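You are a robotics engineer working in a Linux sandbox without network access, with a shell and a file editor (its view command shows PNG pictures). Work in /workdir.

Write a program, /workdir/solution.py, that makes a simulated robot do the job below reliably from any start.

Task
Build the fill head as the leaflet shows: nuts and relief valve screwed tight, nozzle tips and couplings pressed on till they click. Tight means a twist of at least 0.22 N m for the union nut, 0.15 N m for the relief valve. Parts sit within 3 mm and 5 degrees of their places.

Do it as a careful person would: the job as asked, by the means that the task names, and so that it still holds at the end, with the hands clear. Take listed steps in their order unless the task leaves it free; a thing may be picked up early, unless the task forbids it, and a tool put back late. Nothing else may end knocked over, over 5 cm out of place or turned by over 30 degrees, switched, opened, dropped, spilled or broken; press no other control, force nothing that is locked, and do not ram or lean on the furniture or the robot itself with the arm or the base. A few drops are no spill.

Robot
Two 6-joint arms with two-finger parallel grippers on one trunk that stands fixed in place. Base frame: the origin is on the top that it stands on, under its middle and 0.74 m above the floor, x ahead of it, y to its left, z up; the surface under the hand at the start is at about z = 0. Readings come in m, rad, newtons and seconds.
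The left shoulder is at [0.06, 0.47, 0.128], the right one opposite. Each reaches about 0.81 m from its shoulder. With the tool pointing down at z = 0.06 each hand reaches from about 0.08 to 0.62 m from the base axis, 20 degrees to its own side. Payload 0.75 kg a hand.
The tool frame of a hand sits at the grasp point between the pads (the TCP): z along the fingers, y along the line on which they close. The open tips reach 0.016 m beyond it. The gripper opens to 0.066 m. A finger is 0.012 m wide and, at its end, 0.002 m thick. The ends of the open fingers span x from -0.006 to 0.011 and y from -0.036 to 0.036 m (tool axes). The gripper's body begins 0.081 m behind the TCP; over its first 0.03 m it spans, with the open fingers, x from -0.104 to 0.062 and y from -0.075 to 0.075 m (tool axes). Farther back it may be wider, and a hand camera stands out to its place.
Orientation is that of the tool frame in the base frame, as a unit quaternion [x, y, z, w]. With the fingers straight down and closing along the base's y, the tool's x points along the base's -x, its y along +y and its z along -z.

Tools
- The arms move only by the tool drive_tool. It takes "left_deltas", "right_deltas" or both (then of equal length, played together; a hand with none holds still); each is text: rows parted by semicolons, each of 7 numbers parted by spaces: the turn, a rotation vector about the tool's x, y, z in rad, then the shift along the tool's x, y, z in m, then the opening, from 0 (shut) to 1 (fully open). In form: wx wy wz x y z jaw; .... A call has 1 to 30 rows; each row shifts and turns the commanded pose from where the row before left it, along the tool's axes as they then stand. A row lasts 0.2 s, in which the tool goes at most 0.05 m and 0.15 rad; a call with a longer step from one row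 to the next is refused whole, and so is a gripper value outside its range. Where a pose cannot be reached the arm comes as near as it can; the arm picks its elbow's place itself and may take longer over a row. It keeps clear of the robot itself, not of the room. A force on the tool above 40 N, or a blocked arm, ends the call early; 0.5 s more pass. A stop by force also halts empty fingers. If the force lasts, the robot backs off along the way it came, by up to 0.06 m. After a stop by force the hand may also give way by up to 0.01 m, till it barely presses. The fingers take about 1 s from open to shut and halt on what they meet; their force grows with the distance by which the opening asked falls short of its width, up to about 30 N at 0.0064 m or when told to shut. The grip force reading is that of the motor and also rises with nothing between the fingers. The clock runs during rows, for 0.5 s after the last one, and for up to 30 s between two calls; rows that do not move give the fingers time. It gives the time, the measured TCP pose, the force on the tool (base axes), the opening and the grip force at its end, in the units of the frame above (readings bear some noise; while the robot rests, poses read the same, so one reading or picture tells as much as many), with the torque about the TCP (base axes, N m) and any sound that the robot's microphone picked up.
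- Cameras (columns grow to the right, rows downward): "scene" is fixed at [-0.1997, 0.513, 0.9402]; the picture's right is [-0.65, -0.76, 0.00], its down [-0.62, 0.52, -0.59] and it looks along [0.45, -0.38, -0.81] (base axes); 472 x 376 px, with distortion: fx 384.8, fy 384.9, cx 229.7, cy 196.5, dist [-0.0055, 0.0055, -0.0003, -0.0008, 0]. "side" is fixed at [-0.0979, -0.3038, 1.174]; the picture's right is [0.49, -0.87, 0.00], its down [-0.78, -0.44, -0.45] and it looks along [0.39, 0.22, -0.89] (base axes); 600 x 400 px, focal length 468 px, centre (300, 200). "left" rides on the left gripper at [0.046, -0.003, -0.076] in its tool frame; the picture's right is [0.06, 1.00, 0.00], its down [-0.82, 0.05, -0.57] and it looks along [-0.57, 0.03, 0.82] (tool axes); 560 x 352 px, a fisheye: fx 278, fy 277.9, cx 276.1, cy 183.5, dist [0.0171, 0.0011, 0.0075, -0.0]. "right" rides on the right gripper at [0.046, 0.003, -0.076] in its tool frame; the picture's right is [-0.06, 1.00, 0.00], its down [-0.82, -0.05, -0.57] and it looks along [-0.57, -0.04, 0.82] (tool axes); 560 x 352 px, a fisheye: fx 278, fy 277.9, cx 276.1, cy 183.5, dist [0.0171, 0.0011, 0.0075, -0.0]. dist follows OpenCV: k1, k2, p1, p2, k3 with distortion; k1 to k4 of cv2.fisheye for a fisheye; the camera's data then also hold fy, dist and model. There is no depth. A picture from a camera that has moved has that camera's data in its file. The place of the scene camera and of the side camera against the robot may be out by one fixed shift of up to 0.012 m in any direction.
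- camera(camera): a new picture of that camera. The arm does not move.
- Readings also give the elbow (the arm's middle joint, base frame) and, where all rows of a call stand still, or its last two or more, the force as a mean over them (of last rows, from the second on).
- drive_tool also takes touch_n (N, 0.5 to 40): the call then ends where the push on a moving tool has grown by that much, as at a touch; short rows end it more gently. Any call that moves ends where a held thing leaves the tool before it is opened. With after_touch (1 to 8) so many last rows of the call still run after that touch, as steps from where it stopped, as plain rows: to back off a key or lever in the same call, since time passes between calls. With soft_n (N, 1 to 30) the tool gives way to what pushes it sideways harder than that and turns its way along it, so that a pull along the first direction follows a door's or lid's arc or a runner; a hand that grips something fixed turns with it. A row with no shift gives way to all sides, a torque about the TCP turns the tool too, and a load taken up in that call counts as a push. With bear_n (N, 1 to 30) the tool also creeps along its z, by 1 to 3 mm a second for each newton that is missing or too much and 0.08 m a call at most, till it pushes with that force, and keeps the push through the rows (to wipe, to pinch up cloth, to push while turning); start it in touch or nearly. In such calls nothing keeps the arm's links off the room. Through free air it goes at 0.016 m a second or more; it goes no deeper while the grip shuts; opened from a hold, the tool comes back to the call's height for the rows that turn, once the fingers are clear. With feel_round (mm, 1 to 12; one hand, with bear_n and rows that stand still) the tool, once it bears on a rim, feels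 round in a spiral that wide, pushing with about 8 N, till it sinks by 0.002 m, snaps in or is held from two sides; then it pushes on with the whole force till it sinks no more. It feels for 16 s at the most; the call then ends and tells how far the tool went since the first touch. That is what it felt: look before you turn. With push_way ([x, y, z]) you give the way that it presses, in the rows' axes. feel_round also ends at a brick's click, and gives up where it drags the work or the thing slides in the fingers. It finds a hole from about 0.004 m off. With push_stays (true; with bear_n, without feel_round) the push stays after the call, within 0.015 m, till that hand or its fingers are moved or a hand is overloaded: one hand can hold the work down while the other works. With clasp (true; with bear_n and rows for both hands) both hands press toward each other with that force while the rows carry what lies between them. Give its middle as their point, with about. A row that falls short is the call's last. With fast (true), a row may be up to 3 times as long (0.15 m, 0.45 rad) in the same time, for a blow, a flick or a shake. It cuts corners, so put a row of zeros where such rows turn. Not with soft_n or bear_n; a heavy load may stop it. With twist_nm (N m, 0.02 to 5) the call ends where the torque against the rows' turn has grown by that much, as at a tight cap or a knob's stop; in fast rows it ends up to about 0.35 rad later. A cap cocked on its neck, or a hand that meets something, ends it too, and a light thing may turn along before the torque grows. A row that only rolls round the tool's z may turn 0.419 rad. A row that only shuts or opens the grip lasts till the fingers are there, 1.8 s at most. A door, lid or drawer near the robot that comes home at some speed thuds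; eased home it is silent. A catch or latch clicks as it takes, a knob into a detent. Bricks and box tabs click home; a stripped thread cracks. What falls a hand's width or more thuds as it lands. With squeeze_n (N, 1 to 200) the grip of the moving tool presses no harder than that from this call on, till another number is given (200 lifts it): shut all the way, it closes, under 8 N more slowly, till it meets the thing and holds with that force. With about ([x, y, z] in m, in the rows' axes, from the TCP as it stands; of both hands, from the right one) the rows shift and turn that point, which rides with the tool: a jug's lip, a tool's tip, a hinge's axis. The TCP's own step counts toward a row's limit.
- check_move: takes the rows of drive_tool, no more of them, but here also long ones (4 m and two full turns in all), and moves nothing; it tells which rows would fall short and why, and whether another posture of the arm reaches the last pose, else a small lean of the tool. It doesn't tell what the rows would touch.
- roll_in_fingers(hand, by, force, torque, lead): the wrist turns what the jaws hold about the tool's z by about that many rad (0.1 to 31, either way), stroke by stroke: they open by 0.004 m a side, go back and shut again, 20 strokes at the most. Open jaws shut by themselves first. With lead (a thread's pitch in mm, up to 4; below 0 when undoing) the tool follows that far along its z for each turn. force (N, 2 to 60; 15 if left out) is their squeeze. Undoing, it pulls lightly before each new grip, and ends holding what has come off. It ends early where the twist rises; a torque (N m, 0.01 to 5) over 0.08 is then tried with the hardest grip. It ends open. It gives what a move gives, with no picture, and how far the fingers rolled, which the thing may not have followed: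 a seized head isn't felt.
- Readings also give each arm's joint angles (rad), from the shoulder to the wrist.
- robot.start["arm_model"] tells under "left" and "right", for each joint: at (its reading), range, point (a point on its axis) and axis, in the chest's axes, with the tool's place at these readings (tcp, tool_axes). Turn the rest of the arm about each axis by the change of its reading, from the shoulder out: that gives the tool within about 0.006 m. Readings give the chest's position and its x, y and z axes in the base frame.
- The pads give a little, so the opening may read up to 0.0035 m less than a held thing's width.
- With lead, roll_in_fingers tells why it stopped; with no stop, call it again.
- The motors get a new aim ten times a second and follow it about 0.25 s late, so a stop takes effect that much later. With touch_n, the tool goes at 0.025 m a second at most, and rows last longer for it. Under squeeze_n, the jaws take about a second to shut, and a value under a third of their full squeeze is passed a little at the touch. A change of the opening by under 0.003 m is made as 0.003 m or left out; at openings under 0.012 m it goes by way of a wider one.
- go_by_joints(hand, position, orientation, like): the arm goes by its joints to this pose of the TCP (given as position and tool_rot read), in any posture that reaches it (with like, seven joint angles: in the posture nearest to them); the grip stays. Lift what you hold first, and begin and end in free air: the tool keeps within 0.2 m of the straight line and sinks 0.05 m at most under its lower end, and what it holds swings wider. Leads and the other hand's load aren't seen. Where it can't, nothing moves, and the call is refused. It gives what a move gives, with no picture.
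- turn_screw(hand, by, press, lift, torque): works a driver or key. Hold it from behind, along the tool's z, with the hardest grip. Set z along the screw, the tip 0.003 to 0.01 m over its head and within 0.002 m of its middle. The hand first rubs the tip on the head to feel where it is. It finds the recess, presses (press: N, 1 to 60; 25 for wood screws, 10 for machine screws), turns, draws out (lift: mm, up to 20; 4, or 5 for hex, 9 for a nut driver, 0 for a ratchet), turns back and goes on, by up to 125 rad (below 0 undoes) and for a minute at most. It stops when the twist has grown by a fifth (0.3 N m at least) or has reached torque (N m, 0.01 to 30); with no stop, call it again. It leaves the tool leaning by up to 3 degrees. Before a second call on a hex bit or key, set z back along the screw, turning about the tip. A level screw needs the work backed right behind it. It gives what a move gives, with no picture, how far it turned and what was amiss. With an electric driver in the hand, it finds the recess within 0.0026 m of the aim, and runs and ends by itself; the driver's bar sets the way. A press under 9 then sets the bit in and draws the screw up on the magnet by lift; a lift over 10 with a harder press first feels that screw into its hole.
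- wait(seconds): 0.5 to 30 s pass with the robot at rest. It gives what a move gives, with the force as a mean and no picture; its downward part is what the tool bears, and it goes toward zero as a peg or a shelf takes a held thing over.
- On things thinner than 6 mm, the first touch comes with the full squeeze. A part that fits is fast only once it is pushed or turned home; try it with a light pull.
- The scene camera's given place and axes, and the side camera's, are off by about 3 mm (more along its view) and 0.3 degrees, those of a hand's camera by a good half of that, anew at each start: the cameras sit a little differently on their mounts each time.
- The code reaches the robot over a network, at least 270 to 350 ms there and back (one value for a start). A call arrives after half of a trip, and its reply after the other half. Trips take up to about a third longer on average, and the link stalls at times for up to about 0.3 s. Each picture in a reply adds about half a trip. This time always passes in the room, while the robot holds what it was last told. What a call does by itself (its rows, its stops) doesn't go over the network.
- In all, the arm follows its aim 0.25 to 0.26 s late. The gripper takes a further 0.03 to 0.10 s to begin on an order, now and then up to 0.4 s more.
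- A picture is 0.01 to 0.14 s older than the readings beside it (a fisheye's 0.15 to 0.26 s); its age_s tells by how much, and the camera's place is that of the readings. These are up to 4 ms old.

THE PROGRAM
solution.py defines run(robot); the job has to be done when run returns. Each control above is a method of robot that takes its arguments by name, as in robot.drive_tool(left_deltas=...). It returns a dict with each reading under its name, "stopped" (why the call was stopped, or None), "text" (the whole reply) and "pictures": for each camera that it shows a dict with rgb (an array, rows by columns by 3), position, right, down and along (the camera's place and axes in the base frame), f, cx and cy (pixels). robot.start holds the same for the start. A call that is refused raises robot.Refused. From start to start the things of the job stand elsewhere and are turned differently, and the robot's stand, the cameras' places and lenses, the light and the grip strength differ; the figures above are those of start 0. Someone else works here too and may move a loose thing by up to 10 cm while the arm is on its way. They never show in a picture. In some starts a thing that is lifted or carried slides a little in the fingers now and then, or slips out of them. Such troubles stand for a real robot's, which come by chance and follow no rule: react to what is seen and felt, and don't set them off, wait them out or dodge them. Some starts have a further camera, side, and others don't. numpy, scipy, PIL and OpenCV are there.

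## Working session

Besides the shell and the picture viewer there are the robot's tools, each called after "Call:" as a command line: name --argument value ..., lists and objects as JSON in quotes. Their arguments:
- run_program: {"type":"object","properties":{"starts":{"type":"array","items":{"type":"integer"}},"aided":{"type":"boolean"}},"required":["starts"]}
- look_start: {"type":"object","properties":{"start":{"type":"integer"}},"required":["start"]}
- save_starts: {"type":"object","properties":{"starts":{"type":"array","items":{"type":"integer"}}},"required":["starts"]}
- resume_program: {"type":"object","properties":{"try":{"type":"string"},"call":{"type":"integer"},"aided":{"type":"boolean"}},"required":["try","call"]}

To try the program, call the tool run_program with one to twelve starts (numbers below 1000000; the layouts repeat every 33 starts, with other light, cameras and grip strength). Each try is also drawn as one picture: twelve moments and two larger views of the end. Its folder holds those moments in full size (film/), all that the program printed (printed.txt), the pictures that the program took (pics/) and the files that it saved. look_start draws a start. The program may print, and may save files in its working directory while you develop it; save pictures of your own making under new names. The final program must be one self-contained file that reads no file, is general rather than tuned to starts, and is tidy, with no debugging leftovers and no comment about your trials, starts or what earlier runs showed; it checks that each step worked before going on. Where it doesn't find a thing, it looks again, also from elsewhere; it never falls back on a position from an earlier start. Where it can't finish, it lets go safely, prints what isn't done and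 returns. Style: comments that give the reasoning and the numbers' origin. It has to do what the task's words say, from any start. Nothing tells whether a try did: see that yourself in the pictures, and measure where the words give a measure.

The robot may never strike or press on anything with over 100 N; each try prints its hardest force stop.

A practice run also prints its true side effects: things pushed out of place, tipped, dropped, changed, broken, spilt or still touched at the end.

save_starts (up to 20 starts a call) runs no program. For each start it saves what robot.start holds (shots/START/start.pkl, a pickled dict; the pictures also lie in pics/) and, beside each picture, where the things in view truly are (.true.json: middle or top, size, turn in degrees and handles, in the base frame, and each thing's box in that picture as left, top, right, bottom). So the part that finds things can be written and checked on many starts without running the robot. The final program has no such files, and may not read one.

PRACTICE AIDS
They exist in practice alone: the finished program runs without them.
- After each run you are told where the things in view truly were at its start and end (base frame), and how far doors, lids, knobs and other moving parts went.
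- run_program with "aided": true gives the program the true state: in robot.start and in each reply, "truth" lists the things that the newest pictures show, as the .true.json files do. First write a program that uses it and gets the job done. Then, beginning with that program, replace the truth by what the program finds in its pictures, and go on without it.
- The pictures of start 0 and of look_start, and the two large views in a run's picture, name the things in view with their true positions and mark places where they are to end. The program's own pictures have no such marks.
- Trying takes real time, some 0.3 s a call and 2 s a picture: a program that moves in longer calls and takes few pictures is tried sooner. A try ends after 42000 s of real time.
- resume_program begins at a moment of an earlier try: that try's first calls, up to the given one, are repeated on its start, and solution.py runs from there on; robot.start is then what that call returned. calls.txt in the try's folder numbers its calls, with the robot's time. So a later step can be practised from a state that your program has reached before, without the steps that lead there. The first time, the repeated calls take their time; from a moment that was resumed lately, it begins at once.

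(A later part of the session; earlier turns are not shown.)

Call:
run_program --starts '[54,53,35,64,29,30,56,57]'

```text
start 54: the program ran to its end; ended at 2952 s after 1370 calls; force stops 3, the hardest at 76 N; side effects: fh tube on the floor; picture: runs/051_start54/film.png
truly, at the start (base frame, m): fill tube middle [0.292, 0.319, 0.066], turned -50.0 degrees; can bell middle [0.219, -0.462, 0.015], turned -125.0 degrees; fill tube middle [0.321, 0.284, 0.066], turned -50.0 degrees; can bell middle [0.175, -0.129, 0.015], turned 63.0 degrees; fill tube middle [0.35, 0.25, 0.066], turned -50.0 degrees; can bell middle [0.436, -0.426, 0.015], turned 133.0 degrees; fill tube middle [0.379, 0.215, 0.066], turned -50.0 degrees; can bell middle [0.466, -0.026, 0.015], turned 61.0 degrees; union nut middle [0.202, -0.028, 0.009], turned 67.0 degrees; nozzle tip middle [0.16, -0.369, 0.009], turned -57.0 degrees; union nut middle [0.201, 0.059, 0.009], turned 176.0 degrees; nozzle tip middle [0.288, -0.313, 0.009], turned -73.0 degrees; union nut middle [0.182, 0.361, 0.009], turned -175.0 degrees; nozzle tip middle [0.341, -0.477, 0.009], turned 124.0 degrees; union nut middle [0.479, 0.374, 0.009], turned -101.0 degrees; nozzle tip middle [0.603, -0.526, 0.009], turned -130.0 degrees
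truly, at the end (base frame, m): fill tube middle [0.332, -0.115, 0.102], turned -66.0 degrees; can bell middle [0.219, -0.462, 0.015], turned -125.0 degrees; fill tube middle [0.332, -0.045, 0.102], turned -54.0 degrees; can bell middle [0.175, -0.129, 0.015], turned 63.0 degrees; fill tube middle [0.332, -0.185, 0.102], turned -87.0 degrees; can bell middle [0.436, -0.426, 0.015], turned 133.0 degrees; fill tube middle [0.438, 0.503, -0.732], turned -167.0 degrees; can bell middle [0.466, -0.026, 0.015], turned 61.0 degrees; union nut middle [0.202, -0.028, 0.009], turned 67.0 degrees; nozzle tip middle [0.16, -0.369, 0.009], turned -57.0 degrees; union nut middle [0.201, 0.059, 0.009], turned 176.0 degrees; nozzle tip middle [0.288, -0.313, 0.009], turned -73.0 degrees; union nut middle [0.182, 0.361, 0.009], turned -175.0 degrees; nozzle tip middle [0.341, -0.477, 0.009], turned 124.0 degrees; union nut middle [0.479, 0.374, 0.009], turned -101.0 degrees; nozzle tip middle [0.603, -0.526, 0.009], turned -130.0 degrees
fill tube 4 the fill tube has slipped out of the fingers
fill tube 3 the fill tube has slipped out of the fingers
fill tube 2 the fill tube has slipped out of the fingers
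fill tube 1 the fingers didn't close on the fill tube
fill tube 1 the fill tube has slipped out of the fingers
fill tube 1 the fingers didn't close on the fill tube
fill tube 1 there is no fill tube that a hand can bring
fill tube 1 there is no fill tube that a hand can bring

start 53: the program ran to its end; ended at 2166 s after 970 calls; force stops 0; side effects: none; picture: runs/051_start53/film.png
truly, at the start (base frame, m): fill tube middle [0.475, 0.309, 0.066], turned -103.0 degrees; can bell middle [0.438, -0.129, 0.015], turned -48.0 degrees; fill tube middle [0.465, 0.265, 0.066], turned -103.0 degrees; can bell middle [0.36, -0.322, 0.015], turned -32.0 degrees; fill tube middle [0.455, 0.221, 0.066], turned -103.0 degrees; can bell middle [0.187, -0.124, 0.015], turned 74.0 degrees; fill tube middle [0.445, 0.177, 0.066], turned -103.0 degrees; can bell middle [0.161, -0.226, 0.015], turned 53.0 degrees; union nut middle [0.209, 0.008, 0.009], turned -41.0 degrees; nozzle tip middle [0.253, -0.331, 0.009], turned 55.0 degrees; union nut middle [0.126, 0.05, 0.009], turned -15.0 degrees; nozzle tip middle [0.179, -0.365, 0.009], turned -22.0 degrees; union nut middle [0.152, 0.288, 0.009], turned -116.0 degrees; nozzle tip middle [0.281, -0.395, 0.009], turned -56.0 degrees; union nut middle [0.362, 0.154, 0.009], turned 149.0 degrees; nozzle tip middle [0.505, -0.551, 0.009], turned 74.0 degrees
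truly, at the end (base frame, m): fill tube middle [0.332, -0.115, 0.102], turned -143.0 degrees; can bell middle [0.438, -0.129, 0.015], turned -48.0 degrees; fill tube middle [0.332, 0.025, 0.102], turned -34.0 degrees; can bell middle [0.36, -0.322, 0.015], turned -32.0 degrees; fill tube middle [0.332, -0.185, 0.102], turned -164.0 degrees; can bell middle [0.187, -0.124, 0.015], turned 74.0 degrees; fill tube middle [0.332, -0.045, 0.102], turned 23.0 degrees; can bell middle [0.161, -0.226, 0.015], turned 53.0 degrees; union nut middle [0.209, 0.008, 0.009], turned -41.0 degrees; nozzle tip middle [0.253, -0.331, 0.009], turned 55.0 degrees; union nut middle [0.126, 0.05, 0.009], turned -15.0 degrees; nozzle tip middle [0.179, -0.365, 0.009], turned -22.0 degrees; union nut middle [0.152, 0.288, 0.009], turned -116.0 degrees; nozzle tip middle [0.281, -0.395, 0.009], turned -56.0 degrees; union nut middle [0.361, 0.152, 0.009], turned 150.0 degrees; nozzle tip middle [0.505, -0.551, 0.009], turned 74.0 degrees
fill tube 4 the fill tube has slipped out of the fingers
fill tube 3 the fill tube has slipped out of the fingers
fill tube 2 the fill tube has slipped out of the fingers
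fill tube 2 the fill tube has slipped out of the fingers
fill tube 1 the fill tube has slipped out of the fingers
fill tube 1 the fill tube has slipped out of the fingers

start 35: the program ran to its end; ended at 2151 s after 1043 calls; force stops 0; side effects: none; picture: runs/051_start35/film.png
truly, at the start (base frame, m): fill tube middle [0.297, 0.315, 0.066], turned -73.0 degrees; can bell middle [0.505, -0.102, 0.015], turned -71.0 degrees; fill tube middle [0.31, 0.272, 0.066], turned -73.0 degrees; can bell middle [0.254, -0.509, 0.015], turned -115.0 degrees; fill tube middle [0.323, 0.229, 0.066], turned -73.0 degrees; can bell middle [0.232, -0.421, 0.015], turned 64.0 degrees; fill tube middle [0.337, 0.187, 0.066], turned -73.0 degrees; can bell middle [0.544, -0.538, 0.015], turned 27.0 degrees; union nut middle [0.217, -0.03, 0.009], turned -2.0 degrees; nozzle tip middle [0.395, -0.312, 0.009], turned -60.0 degrees; union nut middle [0.377, -0.016, 0.009], turned 69.0 degrees; nozzle tip middle [0.398, -0.192, 0.009], turned -15.0 degrees; union nut middle [0.42, 0.08, 0.009], turned -43.0 degrees; nozzle tip middle [0.284, -0.322, 0.009], turned -157.0 degrees; union nut middle [0.562, 0.271, 0.009], turned -47.0 degrees; nozzle tip middle [0.324, -0.477, 0.009], turned -99.0 degrees
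truly, at the end (base frame, m): fill tube middle [0.332, -0.045, 0.102], turned 169.0 degrees; can bell middle [0.505, -0.102, 0.015], turned -71.0 degrees; fill tube middle [0.332, -0.115, 0.102], turned -60.0 degrees; can bell middle [0.254, -0.509, 0.015], turned -115.0 degrees; fill tube middle [0.332, 0.025, 0.102], turned -169.0 degrees; can bell middle [0.232, -0.421, 0.015], turned 64.0 degrees; fill tube middle [0.332, -0.185, 0.102], turned -73.0 degrees; can bell middle [0.544, -0.538, 0.015], turned 27.0 degrees; union nut middle [0.217, -0.03, 0.009], turned -2.0 degrees; nozzle tip middle [0.395, -0.312, 0.009], turned -60.0 degrees; union nut middle [0.183, 0.081, 0.009], turned -36.0 degrees; nozzle tip middle [0.398, -0.192, 0.009], turned -15.0 degrees; union nut middle [0.42, 0.08, 0.009], turned -43.0 degrees; nozzle tip middle [0.284, -0.322, 0.009], turned -157.0 degrees; union nut middle [0.562, 0.271, 0.009], turned -47.0 degrees; nozzle tip middle [0.324, -0.477, 0.009], turned -99.0 degrees
fill tube 4 the fill tube has slipped out of the fingers
fill tube 3 the fill tube has slipped out of the fingers
fill tube 2 the fill tube has slipped out of the fingers
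fill tube 1 the fill tube is not where it was
fill tube 1 the fill tube has slipped out of the fingers
fill tube 1 the fill tube has slipped out of the fingers

start 64: the program ran to its end; ended at 3817 s after 1529 calls; force stops 0; side effects: none; picture: runs/051_start64/film.png
truly, at the start (base frame, m): fill tube middle [0.409, 0.292, 0.066], turned -125.0 degrees; can bell middle [0.414, -0.129, 0.015], turned 94.0 degrees; fill tube middle [0.383, 0.256, 0.066], turned -125.0 degrees; can bell middle [0.345, -0.491, 0.015], turned -77.0 degrees; fill tube middle [0.357, 0.219, 0.066], turned -125.0 degrees; can bell middle [0.516, -0.267, 0.015], turned -80.0 degrees; fill tube middle [0.331, 0.183, 0.066], turned -125.0 degrees; can bell middle [0.491, -0.476, 0.015], turned 24.0 degrees; union nut middle [0.155, -0.033, 0.009], turned 174.0 degrees; nozzle tip middle [0.379, -0.416, 0.009], turned 149.0 degrees; union nut middle [0.223, -0.072, 0.009], turned 52.0 degrees; nozzle tip middle [0.476, -0.206, 0.009], turned 176.0 degrees; union nut middle [0.211, 0.159, 0.009], turned -144.0 degrees; nozzle tip middle [0.268, -0.423, 0.009], turned 127.0 degrees; union nut middle [0.12, 0.223, 0.009], turned 117.0 degrees; nozzle tip middle [0.143, -0.274, 0.009], turned 61.0 degrees
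truly, at the end (base frame, m): fill tube middle [0.323, -0.126, 0.106], turned -145.0 degrees; can bell middle [0.419, -0.132, 0.015], turned -153.0 degrees; fill tube middle [0.332, -0.045, 0.102], turned 71.0 degrees; can bell middle [0.345, -0.491, 0.015], turned -77.0 degrees; fill tube middle [0.332, -0.185, 0.102], turned -147.0 degrees; can bell middle [0.516, -0.267, 0.015], turned -80.0 degrees; fill tube middle [0.178, 0.064, 0.008], turned -19.0 degrees; can bell middle [0.491, -0.476, 0.015], turned 24.0 degrees; union nut middle [0.155, -0.033, 0.009], turned 174.0 degrees; nozzle tip middle [0.379, -0.416, 0.009], turned 149.0 degrees; union nut middle [0.223, -0.072, 0.009], turned 52.0 degrees; nozzle tip middle [0.476, -0.206, 0.009], turned 176.0 degrees; union nut middle [0.211, 0.159, 0.009], turned -144.0 degrees; nozzle tip middle [0.268, -0.423, 0.009], turned 127.0 degrees; union nut middle [0.12, 0.223, 0.009], turned 117.0 degrees; nozzle tip middle [0.143, -0.274, 0.009], turned 61.0 degrees
fill tube 4 the fill tube has slipped out of the fingers
fill tube 3 the fill tube has slipped out of the fingers
fill tube 2 the fill tube lies another way round
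fill tube 2 the fill tube has slipped out of the fingers
fill tube 1 the fill tube has slipped out of the fingers
fill tube 1 there is no fill tube that a hand can bring
fill tube 1 there is no fill tube that a hand can bring
fill tube 1 there is no fill tube that a hand can bring
fill tube 1 the fill tube lies another way round

start 29: the program ran to its end; ended at 1834 s after 812 calls; force stops 2, the hardest at 48 N; side effects: none; picture: runs/051_start29/film.png
truly, at the start (base frame, m): fill tube middle [0.282, 0.266, 0.066], turned -54.0 degrees; can bell middle [0.216, -0.367, 0.015], turned -123.0 degrees; fill tube middle [0.308, 0.23, 0.066], turned -54.0 degrees; can bell middle [0.434, -0.108, 0.015], turned 124.0 degrees; fill tube middle [0.335, 0.193, 0.066], turned -54.0 degrees; can bell middle [0.468, -0.259, 0.015], turned -143.0 degrees; fill tube middle [0.362, 0.157, 0.066], turned -54.0 degrees; can bell middle [0.235, -0.579, 0.015], turned 157.0 degrees; union nut middle [0.452, 0.186, 0.009], turned -33.0 degrees; nozzle tip middle [0.378, -0.339, 0.009], turned 0.0 degrees; union nut middle [0.394, 0.356, 0.009], turned 7.0 degrees; nozzle tip middle [0.239, -0.288, 0.009], turned -26.0 degrees; union nut middle [0.212, 0.06, 0.009], turned 141.0 degrees; nozzle tip middle [0.295, -0.381, 0.009], turned 67.0 degrees; union nut middle [0.188, 0.255, 0.009], turned -30.0 degrees; nozzle tip middle [0.497, -0.479, 0.009], turned -75.0 degrees
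truly, at the end (base frame, m): fill tube middle [0.332, -0.045, 0.102], turned -153.0 degrees; can bell middle [0.216, -0.367, 0.015], turned -123.0 degrees; fill tube middle [0.332, -0.115, 0.102], turned -139.0 degrees; can bell middle [0.434, -0.108, 0.015], turned 124.0 degrees; fill tube middle [0.332, -0.185, 0.102], turned -145.0 degrees; can bell middle [0.468, -0.259, 0.015], turned -143.0 degrees; fill tube middle [0.332, 0.025, 0.102], turned 81.0 degrees; can bell middle [0.235, -0.579, 0.015], turned 157.0 degrees; union nut middle [0.452, 0.186, 0.009], turned -33.0 degrees; nozzle tip middle [0.378, -0.339, 0.009], turned 90.0 degrees; union nut middle [0.394, 0.356, 0.009], turned 7.0 degrees; nozzle tip middle [0.239, -0.288, 0.009], turned -26.0 degrees; union nut middle [0.212, 0.06, 0.009], turned 141.0 degrees; nozzle tip middle [0.295, -0.381, 0.009], turned 67.0 degrees; union nut middle [0.188, 0.255, 0.009], turned -30.0 degrees; nozzle tip middle [0.497, -0.479, 0.009], turned -75.0 degrees
fill tube 4 the fill tube has slipped out of the fingers
fill tube 3 the fill tube has slipped out of the fingers
fill tube 2 the fill tube has slipped out of the fingers
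fill tube 2 the fill tube has slipped out of the fingers
fill tube 1 the fill tube has slipped out of the fingers
fill tube 1 the fill tube has slipped out of the fingers

start 30: the program ran to its end; ended at 1718 s after 767 calls; force stops 0; side effects: none; picture: runs/051_start30/film.png
truly, at the start (base frame, m): fill tube middle [0.375, 0.365, 0.066], turned -106.0 degrees; can bell middle [0.331, -0.285, 0.015], turned -116.0 degrees; fill tube middle [0.362, 0.322, 0.066], turned -106.0 degrees; can bell middle [0.134, -0.027, 0.015], turned -136.0 degrees; fill tube middle [0.35, 0.279, 0.066], turned -106.0 degrees; can bell middle [0.212, -0.425, 0.015], turned -29.0 degrees; fill tube middle [0.337, 0.235, 0.066], turned -106.0 degrees; can bell middle [0.459, -0.234, 0.015], turned -177.0 degrees; union nut middle [0.404, 0.018, 0.009], turned 132.0 degrees; nozzle tip middle [0.433, -0.453, 0.009], turned -61.0 degrees; union nut middle [0.152, 0.192, 0.009], turned -18.0 degrees; nozzle tip middle [0.259, -0.357, 0.009], turned 121.0 degrees; union nut middle [0.222, 0.472, 0.009], turned 14.0 degrees; nozzle tip middle [0.424, -0.332, 0.009], turned 1.0 degrees; union nut middle [0.466, 0.243, 0.009], turned -135.0 degrees; nozzle tip middle [0.169, -0.274, 0.009], turned 61.0 degrees
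truly, at the end (base frame, m): fill tube middle [0.332, 0.005, 0.102], turned -150.0 degrees; can bell middle [0.331, -0.285, 0.015], turned -116.0 degrees; fill tube middle [0.332, -0.065, 0.102], turned -138.0 degrees; can bell middle [0.134, -0.027, 0.015], turned -136.0 degrees; fill tube middle [0.332, 0.075, 0.102], turned -161.0 degrees; can bell middle [0.212, -0.425, 0.015], turned -29.0 degrees; fill tube middle [0.332, -0.135, 0.102], turned -123.0 degrees; can bell middle [0.459, -0.234, 0.015], turned -177.0 degrees; union nut middle [0.404, 0.018, 0.009], turned 132.0 degrees; nozzle tip middle [0.433, -0.453, 0.009], turned -61.0 degrees; union nut middle [0.152, 0.192, 0.009], turned -18.0 degrees; nozzle tip middle [0.259, -0.357, 0.009], turned 121.0 degrees; union nut middle [0.222, 0.472, 0.009], turned 14.0 degrees; nozzle tip middle [0.424, -0.332, 0.009], turned 1.0 degrees; union nut middle [0.466, 0.243, 0.009], turned -135.0 degrees; nozzle tip middle [0.169, -0.274, 0.009], turned 61.0 degrees
fill tube 4 the fill tube has slipped out of the fingers
fill tube 3 the fill tube has slipped out of the fingers
fill tube 2 the fill tube has slipped out of the fingers
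fill tube 1 the fill tube lies another way round
fill tube 1 the fill tube lies another way round
fill tube 1 the fill tube has slipped out of the fingers

start 56: the program ran to its end; ended at 2342 s after 1266 calls; force stops 0; side effects: none; picture: runs/051_start56/film.png
truly, at the start (base frame, m): fill tube middle [0.204, 0.293, 0.066], turned -103.0 degrees; can bell middle [0.18, -0.348, 0.015], turned -37.0 degrees; fill tube middle [0.194, 0.249, 0.066], turned -103.0 degrees; can bell middle [0.101, -0.203, 0.015], turned -106.0 degrees; fill tube middle [0.184, 0.205, 0.066], turned -103.0 degrees; can bell middle [0.392, -0.161, 0.015], turned -121.0 degrees; fill tube middle [0.173, 0.162, 0.066], turned -103.0 degrees; can bell middle [0.319, -0.348, 0.015], turned -67.0 degrees; union nut middle [0.388, 0.011, 0.009], turned 83.0 degrees; nozzle tip middle [0.403, -0.526, 0.009], turned 178.0 degrees; union nut middle [-0.029, 0.287, 0.009], turned -74.0 degrees; nozzle tip middle [0.254, -0.315, 0.009], turned -100.0 degrees; union nut middle [0.389, 0.225, 0.009], turned -120.0 degrees; nozzle tip middle [0.389, -0.383, 0.009], turned 38.0 degrees; union nut middle [0.096, 0.063, 0.009], turned -157.0 degrees; nozzle tip middle [0.358, -0.236, 0.009], turned 116.0 degrees
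truly, at the end (base frame, m): fill tube middle [0.232, -0.115, 0.102], turned -121.0 degrees; can bell middle [0.18, -0.348, 0.015], turned -37.0 degrees; fill tube middle [0.232, 0.025, 0.102], turned -72.0 degrees; can bell middle [0.101, -0.203, 0.015], turned -106.0 degrees; fill tube middle [0.232, -0.185, 0.102], turned -111.0 degrees; can bell middle [0.392, -0.161, 0.015], turned -121.0 degrees; fill tube middle [0.232, -0.045, 0.102], turned 131.0 degrees; can bell middle [0.319, -0.348, 0.015], turned -67.0 degrees; union nut middle [0.389, 0.01, 0.009], turned 84.0 degrees; nozzle tip middle [0.403, -0.526, 0.009], turned 178.0 degrees; union nut middle [-0.029, 0.287, 0.009], turned -74.0 degrees; nozzle tip middle [0.22, -0.32, 0.009], turned 7.0 degrees; union nut middle [0.389, 0.225, 0.009], turned -120.0 degrees; nozzle tip middle [0.389, -0.383, 0.009], turned 38.0 degrees; union nut middle [0.096, 0.063, 0.009], turned -157.0 degrees; nozzle tip middle [0.358, -0.236, 0.009], turned 116.0 degrees
fill tube 4 the fill tube has slipped out of the fingers
fill tube 3 the fill tube has slipped out of the fingers
fill tube 2 the fill tube has slipped out of the fingers
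fill tube 2 the fill tube lies another way round
fill tube 1 the fill tube has slipped out of the fingers
fill tube 1 the fill tube 1 doesn't go on
fill tube 1 the fill tube 1 doesn't go on

start 57: the program ran to its end; ended at 1473 s after 747 calls; force stops 0; side effects: none; picture: runs/051_start57/film.png
truly, at the start (base frame, m): fill tube middle [0.372, 0.282, 0.066], turned -115.0 degrees; can bell middle [0.466, -0.209, 0.015], turned -93.0 degrees; fill tube middle [0.353, 0.242, 0.066], turned -115.0 degrees; can bell middle [0.536, -0.375, 0.015], turned -89.0 degrees; fill tube middle [0.334, 0.201, 0.066], turned -115.0 degrees; can bell middle [0.18, -0.281, 0.015], turned -18.0 degrees; fill tube middle [0.315, 0.16, 0.066], turned -115.0 degrees; can bell middle [0.257, -0.5, 0.015], turned -173.0 degrees; union nut middle [0.43, 0.04, 0.009], turned -48.0 degrees; nozzle tip middle [0.29, -0.299, 0.009], turned 56.0 degrees; union nut middle [0.488, -0.03, 0.009], turned 27.0 degrees; nozzle tip middle [0.397, -0.352, 0.009], turned -113.0 degrees; union nut middle [0.094, 0.112, 0.009], turned 14.0 degrees; nozzle tip middle [0.344, -0.322, 0.009], turned 107.0 degrees; union nut middle [0.175, 0.157, 0.009], turned -9.0 degrees; nozzle tip middle [0.436, -0.297, 0.009], turned 178.0 degrees
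truly, at the end (base frame, m): fill tube middle [0.332, 0.025, 0.102], turned 34.0 degrees; can bell middle [0.466, -0.209, 0.015], turned -93.0 degrees; fill tube middle [0.332, -0.115, 0.102], turned -144.0 degrees; can bell middle [0.536, -0.375, 0.015], turned -89.0 degrees; fill tube middle [0.332, -0.045, 0.102], turned 94.0 degrees; can bell middle [0.18, -0.281, 0.015], turned -18.0 degrees; fill tube middle [0.332, -0.185, 0.102], turned 1.0 degrees; can bell middle [0.257, -0.5, 0.015], turned -173.0 degrees; union nut middle [0.435, 0.045, 0.009], turned -68.0 degrees; nozzle tip middle [0.29, -0.299, 0.009], turned 56.0 degrees; union nut middle [0.488, -0.03, 0.009], turned 27.0 degrees; nozzle tip middle [0.397, -0.352, 0.009], turned -113.0 degrees; union nut middle [0.094, 0.112, 0.009], turned 14.0 degrees; nozzle tip middle [0.344, -0.322, 0.009], turned 107.0 degrees; union nut middle [0.175, 0.157, 0.009], turned -9.0 degrees; nozzle tip middle [0.436, -0.297, 0.009], turned 178.0 degrees
fill tube 4 the fill tube has slipped out of the fingers
fill tube 3 the fill tube has slipped out of the fingers
fill tube 2 the fill tube has slipped out of the fingers
fill tube 1 the fill tube has slipped out of the fingers
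```

```bash
cd /workdir; ls; ls runs | tail -20
```

```text
D.pkl
__pycache__
a1.py
a10.py
a11.py
a12.py
a2.py
a3.py
a4.py
a5.py
a6.py
a7.py
a8.py
a9.py
base0.py
build.sh
bv.py
ck.py
cv.py
dev.py
dv.py
e1.py
e10.py
e11.py
e12.py
e13.py
e14.py
e15.py
e16.py
e17.py
e18.py
e19.py
e2.py
e3.py
e4.py
e5.py
e6.py
e7.py
e8.py
e9.py
ed.py
ev.sh
fake.py
fitshape.py
fr.py
fv.py
kin0.py
lib.py
lv.py
off.py
old_press.py
ov.py
pf.py
pics
pl.py
poses.pkl
pu.py
py.py
pz.py
runs
seg.sh
shots
sk.py
sl.py
solution.py
src
st.py
start0
sv.py
sw.py
sz.py
t1.py
t10.py
t11.py
t12.py
t13.py
t14.py
t2.py
t20.py
t21.py
t22.py
t23.py
t24.py
t25.py
t26.py
t27.py
t28.py
t3.py
t30.py
t31.py
t32.py
t33.py
t34.py
t35.py
t36.py
t37.py
t38.py
t39.py
t4.py
t40.py
t41.py
t42.py
t43.py
t44.py
t45.py
t46.py
t47.py
t48.py
t49.py
t5.py
t50.py
t51.py
t52.py
t53.py
t54.py
t55.py
t56.py
t57.py
t58.py
t59.py
t6.py
t60.py
t61.py
t62.py
t7.py
t8.py
t9.py
tl.py
tt.sh
un.py
util.py
v
x_base.py
x_close.py
x_dev.py
x_drop.py
x_e.py
x_h.py
x_probe.py
x_survey.py
x_tube.py
049_start48
049_start49
049_start50
049_start99
050_start51
050_start53
050_start54
050_start56
050_start57
050_start58
050_start59
050_start60
051_start29
051_start30
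051_start35
051_start53
051_start54
051_start56
051_start57
051_start64
```

```bash
cd /workdir; rm -rf runs/051*/pics; sed -i 's/ stops so far: [0-9]*, the hardest at [0-9]* N//' runs/051*/trace.txt; ls runs/051_start54; wc -l runs/051_start54/trace.txt; cat x_tube.py; cat x_dev.py; cat ev.sh tt.sh
```

```text
calls.txt
ck_0104_survey.pkl
ck_0145_trouble.pkl
ck_0270_fill_tube_4.pkl
ck_0285_trouble.pkl
ck_0417_fill_tube_3.pkl
ck_0489_trouble.pkl
ck_0665_fill_tube_2.pkl
ck_0721_trouble.pkl
ck_0826_trouble.pkl
ck_0925_trouble.pkl
ck_1149_trouble.pkl
film
film.png
log.pkl
printed.txt
solution.py
trace.txt
views
3605 runs/051_start54/trace.txt
# tubes are let fall at the port, over the rack or on the way; the job's own recovery has to cope
def fall(job, arm):
    part = arm.held; tr('DROP', (arm.tool() @ arm.grip)[:3, 3] * 1e3)
    part.pose, part.state, arm.held = arm.tool() @ arm.grip, 'lost', None
    arm.set_jaw(arm.width + 8 * MM); arm.robot.wait(seconds=1); arm.set_jaw(0)
    raise Trouble('the fill tube has slipped out of the fingers')
def run(robot):
    job = Job(Proxy(robot)); rng = np.random.default_rng(int(robot.start['left_position'][2] * 1e6)); todo = {}
    _insert = Job.insert
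    def insert(self, hold, station):
        arm, where = hold.arm, todo.pop('now', None)
        if where == 'rack': fall(self, arm)
        if where == 'port':
            self.go_to(arm, self.over(hold, station.rise)); self.sight_manifold(arm)
            self.glide(arm, shifted(self.over(hold, 18 * MM), rot_z(rng.uniform(0, 7)) @ X * rng.uniform(6, 12) * MM)); fall(self, arm)
        _insert(self, hold, station)
    Job.insert = insert
    try:
        job.get_ready()
        job.seats[0].part = valve = next(p for p in job.parts if p.shape is VALVE) if 0 else None
        for seat, where in zip(job.seats[1:5], rng.permutation(['port', 'port', 'rack', 'port'])):
            todo['now'] = where
            for attempt in range(5):
                try:
                    if attempt: job.recover(seat)
                    job.step(seat); break
                except Trouble as e: print(seat.name, e)
            else: break
        job.finish()
    finally: dump(job)
import pickle, time, os, glob, traceback
np.set_printoptions(linewidth=200, suppress=True, precision=1)
LOG, MOVES, TR = [], [], open('trace.txt', 'w', buffering=1)
def tr(*a): print(*a, file=TR)
def keep(view, arm, tag, **more):
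    LOG.append(dict(tag=tag, side=arm.side, file=os.path.abspath('views/%04d.png' % len(LOG)), pose=view.pose, mount=view.mount,
                    width=arm.width, focal=view.focal, centre=view.centre, bend=view.bend, q=arm.q, n=arm.robot.n, tint=getattr(arm, 'table_tint', None),
                    kind=arm.held and arm.held.shape.name, grip=getattr(arm, 'grip', None), fits=[], **more))
    os.makedirs('views', exist_ok=True); cv2.imwrite(LOG[-1]['file'], view.rgb.astype(np.uint8))
    view.entry = LOG[-1]; view.index = len(LOG) - 1
class Proxy:
    def __init__(self, robot, n=0): self.r, self.n, self.start, self.Refused = robot, n, robot.start, robot.Refused
    def __getattr__(self, name):
        f = getattr(self.r, name)
        def call(**k):
            self.n += 1
            return f(**k)
        return call
def checkpoint(cell, tag):
    cell.ck = 1
    names = {id(v): k for k, v in globals().items() if isinstance(v, (type, Turned, Box, Hull)) or type(v).__name__ == 'Kind'}
    class P(pickle.Pickler):
        def persistent_id(self, o): return 'ROBOT' if isinstance(o, Proxy) else names.get(id(o))
    with open('ck_%04d_%s.pkl' % (cell.robot.n, tag.replace(' ', '_')), 'wb') as f: P(f).dump(cell)
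    tr('=== checkpoint', cell.robot.n, tag)
def restore(robot, run, n):
    robot.n = n
    class U(pickle.Unpickler):
        def persistent_load(self, k): return robot if k == 'ROBOT' else globals()[k]
    c = U(open(glob.glob('/workdir/runs/%s/ck_%04d_*' % (run, n))[0], 'rb')).load()
    c.__class__ = globals().get('Job', Fitter)
    if not hasattr(c, 'seats'): c.seats = leaflet_steps()
    for s, new in zip(c.seats, leaflet_steps()): s.__dict__.update({k: v for k, v in new.__dict__.items() if k not in ('part', 'done', 'begun', 'clicked') or k not in s.__dict__})
    for a in c.arms:
        a.jaw_sent = a.jaw
        for k, v in dict(thrust=0, above=None, opening=FULL_OPENING, clicked=False, grip=None, style=Style(0)).items(): a.__dict__.setdefault(k, v)
    c.failures = Counter()
    for k, v in dict(gone=[], failures=Counter(), rng=np.random.default_rng(0)).items(): c.__dict__.setdefault(k, v)
    for p in c.parts: p.state = p.state.replace('racked', 'loose')
    for s in c.seats: s.done = s.done or bool(s.part and 'ck' not in c.__dict__)
    return c
def dump(cell):
    pickle.dump(dict(log=LOG, manifold=cell.manifold, moves=MOVES), open('log.pkl', 'wb'))
def extra(r):
    return ' '.join(l for l in r['text'].split('\n') if not l.startswith(('t:', 'left_', 'right_', 'chest', 'left joints', 'right joints')))[:700]
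_send = Arm.send
def _logged_send(self, commands, **k):
    q0, c0 = self.q, self.command; ok = None
    try: ok = _send(self, commands, **k)
    finally: _log_move(self, q0, c0, ok)
    return ok
def _log_move(self, q0, c0, ok):
    t = self.tool()[:3, 3]
    MOVES.append(dict(side=self.side, q0=q0, c0=c0, q=self.q, c=self.command, aim=self.aim, d=self.direction, n=self.robot.n, w=self.width, ok=ok))
    tr('  %d %.0fs %s' % (self.robot.n, self.reply['t'], self.side[0]), np.round(t * 1e3).astype(int), 'off', (t - self.tool(self.aim)[:3, 3]) * 1e3, 'w%.1f g%.0f F' % (self.width * 1e3, self.reply[self.side + '_grip_force']), np.round(self.reply.get(self.side + '_mean force', self.reply[self.side + '_force'])).astype(int), 'Mz %.2f' % self.reply[self.side + '_moment'][2], extra(self.reply))
Arm.send = _logged_send
_look = Arm.look
def _logged_look(self):
    v = _look(self); keep(v, self, ''); return v
Arm.look = _logged_look
_fit = Fit.__init__
def _logged_fit(self, view, *a, **k):
    _fit(self, view, *a, **k)
    import sys; who = sys._getframe(1).f_code.co_qualname.replace('.<locals>.<genexpr>', '').split('.')[-1]
    if hasattr(view, 'entry'):
        view.entry['fits'].append((who, getattr(self, 'samples', None), self.guess, self.pose))
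        if Fit.quiet is not None: return Fit.quiet.append(self)
        d = view.pose[:3, :3] @ (self.pose - self.guess)[:3]
        tr('    v%d %s n%d sh%.2f q%.2f' % (view.index, who, self.matched, self.share, self.quality), 'd', d[:, 3] * 1e3, 'ax', np.degrees(d[:, 2]))
Fit.__init__ = _logged_fit
_held = Hands.sight_held
def _logged_held(self, arm, view, *a):
    g = arm.grip.copy(); Fit.quiet = []; _held(self, arm, view, *a); f = Fit.quiet; Fit.quiet = None
    pad = apply(invert(g), PAD)
    tr('    v%d held n%d q%.2f/%.2f' % (view.index, f[0].matched, f[0].quality, f[1].quality), *(['pad', (apply(arm.grip, pad) - PAD) * 1e3, 'lean %.1f' % np.degrees(to_twist(arm.grip @ invert(g))[1])] if (g != arm.grip).any() else []), 'SLID' * int(f[1].quality > f[0].quality + 0.15))
Hands.sight_held = _logged_held; Fit.quiet = None

_gauge = Hands.gauge
def _logged_gauge(self, arm, seat, *a):
    h = _gauge(self, arm, seat, *a); p = seat.part.pose
    tr('GAUGE', seat.name, (p - self.seat_pose(seat))[:3, 3] * 1e3, 'ax', np.degrees(p[:2, 2])); return h
Hands.gauge = _logged_gauge

def lean_of(h): return '%d' % round(np.degrees(h.style.lean)) + ('/%d/%.1f' % (np.degrees(h.style.skew), h.style.share) if h.style.share else '')
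def wrap_method(cls, name, before=None, after=None):
    f = getattr(cls, name)
    def g(self, *a, **k):
        if before: before(self, *a, **k)
        r = f(self, *a, **k)
        if after: after(self, r, *a, **k)
        return r
    setattr(cls, name, g)
import resource
def stamp(c): return '%d %.0fs cpu %.0f mem %d' % (c.robot.n, max(a.reply['t'] for a in c.arms), time.process_time(), resource.getrusage(resource.RUSAGE_SELF).ru_maxrss / 1024)
def show_stock(c, r, views, least):
    tr('STOCK', stamp(c), 'views %d..%d' % (views[0].index, views[-1].index), 'missing', [k.name for k in c.missing()], 'rack', len(c.rack), 'leaflet', len(c.leaflet))
    for p in c.parts:
        if p.state != 'fitted': tr('   part', p.shape.name, np.round(p.middle() * 1e3), 'tilt %.0f shade %.2f' % (np.degrees(np.arccos(p.pose[2, 2].clip(-1, 1))), p.shade))
def show_way(c, way, part, seat):
    tr('WAY', seat.name, np.round(part.middle() * 1e3), 'NONE' if not way else ' > '.join('%s%s(%.1f+%.1f)' % (l.take.arm.side[0], lean_of(l.take), l.take.cost, l.give.cost) for l in way))
def show_swing(c, s, seat): tr('SWING', s.arm.side, 'lean %.0f' % np.degrees(np.arctan2(s.grip[0, 2], -s.grip[2, 2])), np.degrees([s.first, s.last, s.entry]))
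def step_done(c, r, seat):
    tr('DONE', seat.name, stamp(c)); checkpoint(c, seat.name); dump(c)
wrap_method(Job, 'take_stock', after=show_stock)
wrap_method(Job, 'way', after=show_way)
wrap_method(Job, 'removal', after=lambda c, r, p, at: tr('WAY removal', p.shape.name, np.round(p.middle() * 1e3), r and (r.take.arm.side, lean_of(r.take), '%.1f' % r.take.cost, np.round(r.goal.pose[:2, 3] * 1e3))))
wrap_method(Arm, 'allows', after=lambda a, r, path: tr('    ask', r, '%.0f' % (min(map(a.berth, path)) * 1e3)))
wrap_method(Job, 'swing', after=show_swing)
wrap_method(Job, 'step', after=step_done)
wrap_method(Job, 'get_ready', after=lambda c, r: (checkpoint(c, 'survey'), dump(c)))
wrap_method(Job, 'recover', before=lambda c, seat: checkpoint(c, 'trouble'))
wrap_method(Job, 'push', after=lambda c, r, *a: tr('PUSH clicked', a[1].clicked))
wrap_method(Job, 'inspect', after=lambda c, r, *a: tr('INSPECT', r))
wrap_method(Job, 'sink', after=lambda c, r, hold, h, *a: tr('SINK', hold.arm.held.shape.name, '%.1f of %.1f F%.0f' % (c.height(hold) * 1e3, h * 1e3, hold.arm.thrust)))
JOBS = []
wrap_method(Job, '__init__', after=lambda c, r, robot: JOBS.append(c))
_trouble = Trouble.__init__
def _logged_trouble(self, text):
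    import sys; f = sys._getframe(1); names = []
    while f and len(names) < 9:
        if f.f_code.co_name not in ('g', '_logged_send', '_logged_gauge'): names.append(f.f_code.co_name)
        f = f.f_back
    _trouble(self, text); tr('TROUBLE', text, '<', ' '.join(names[:5]))
Trouble.__init__ = _logged_trouble
_run = run
def run(robot):
    try: _run(Proxy(robot))
    finally: dump(JOBS[0])
def resumed(robot, run, n, seats=None, recover=False):
    job = restore(Proxy(robot), run, n); everything = job.seats
    try:
        todo = [job.seats[i] for i in seats] if seats else [s for s in job.seats if not s.done]
        for seat in todo:
            for attempt in range(4):
                try:
                    if attempt or recover: job.recover(seat); recover = False
                    job.step(seat); break
                except Trouble as e: print(seat.name, e)
            else: break
        job.finish()
    finally: dump(job)
#!/bin/bash
# ev.sh RUN [pattern]: events only
grep -E "^(${2:-TROUBLE|DONE|STOCK|WAY|SWING|PUSH|INSPECT|GAUGE})" /workdir/runs/$1/trace.txt | sed -E 's/ +/ /g; s/\[ /[/g' | cut -c1-${W:-150}
#!/bin/bash
# tt.sh RUN [from-call] [to-call]: compact trace
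awk -v a=${2:-0} -v b=${3:-99999} '/^  [0-9]/{n=$1} n>=a && n<=b' /workdir/runs/$1/trace.txt | sed -E 's/ +/ /g; s/\[ /[/g; s/ Mz [-0-9.]+//; s/sight_manifold/M/; s/stops so far: [0-9]+, the hardest at [0-9]+ N//' | cut -c1-${W:-150}
```

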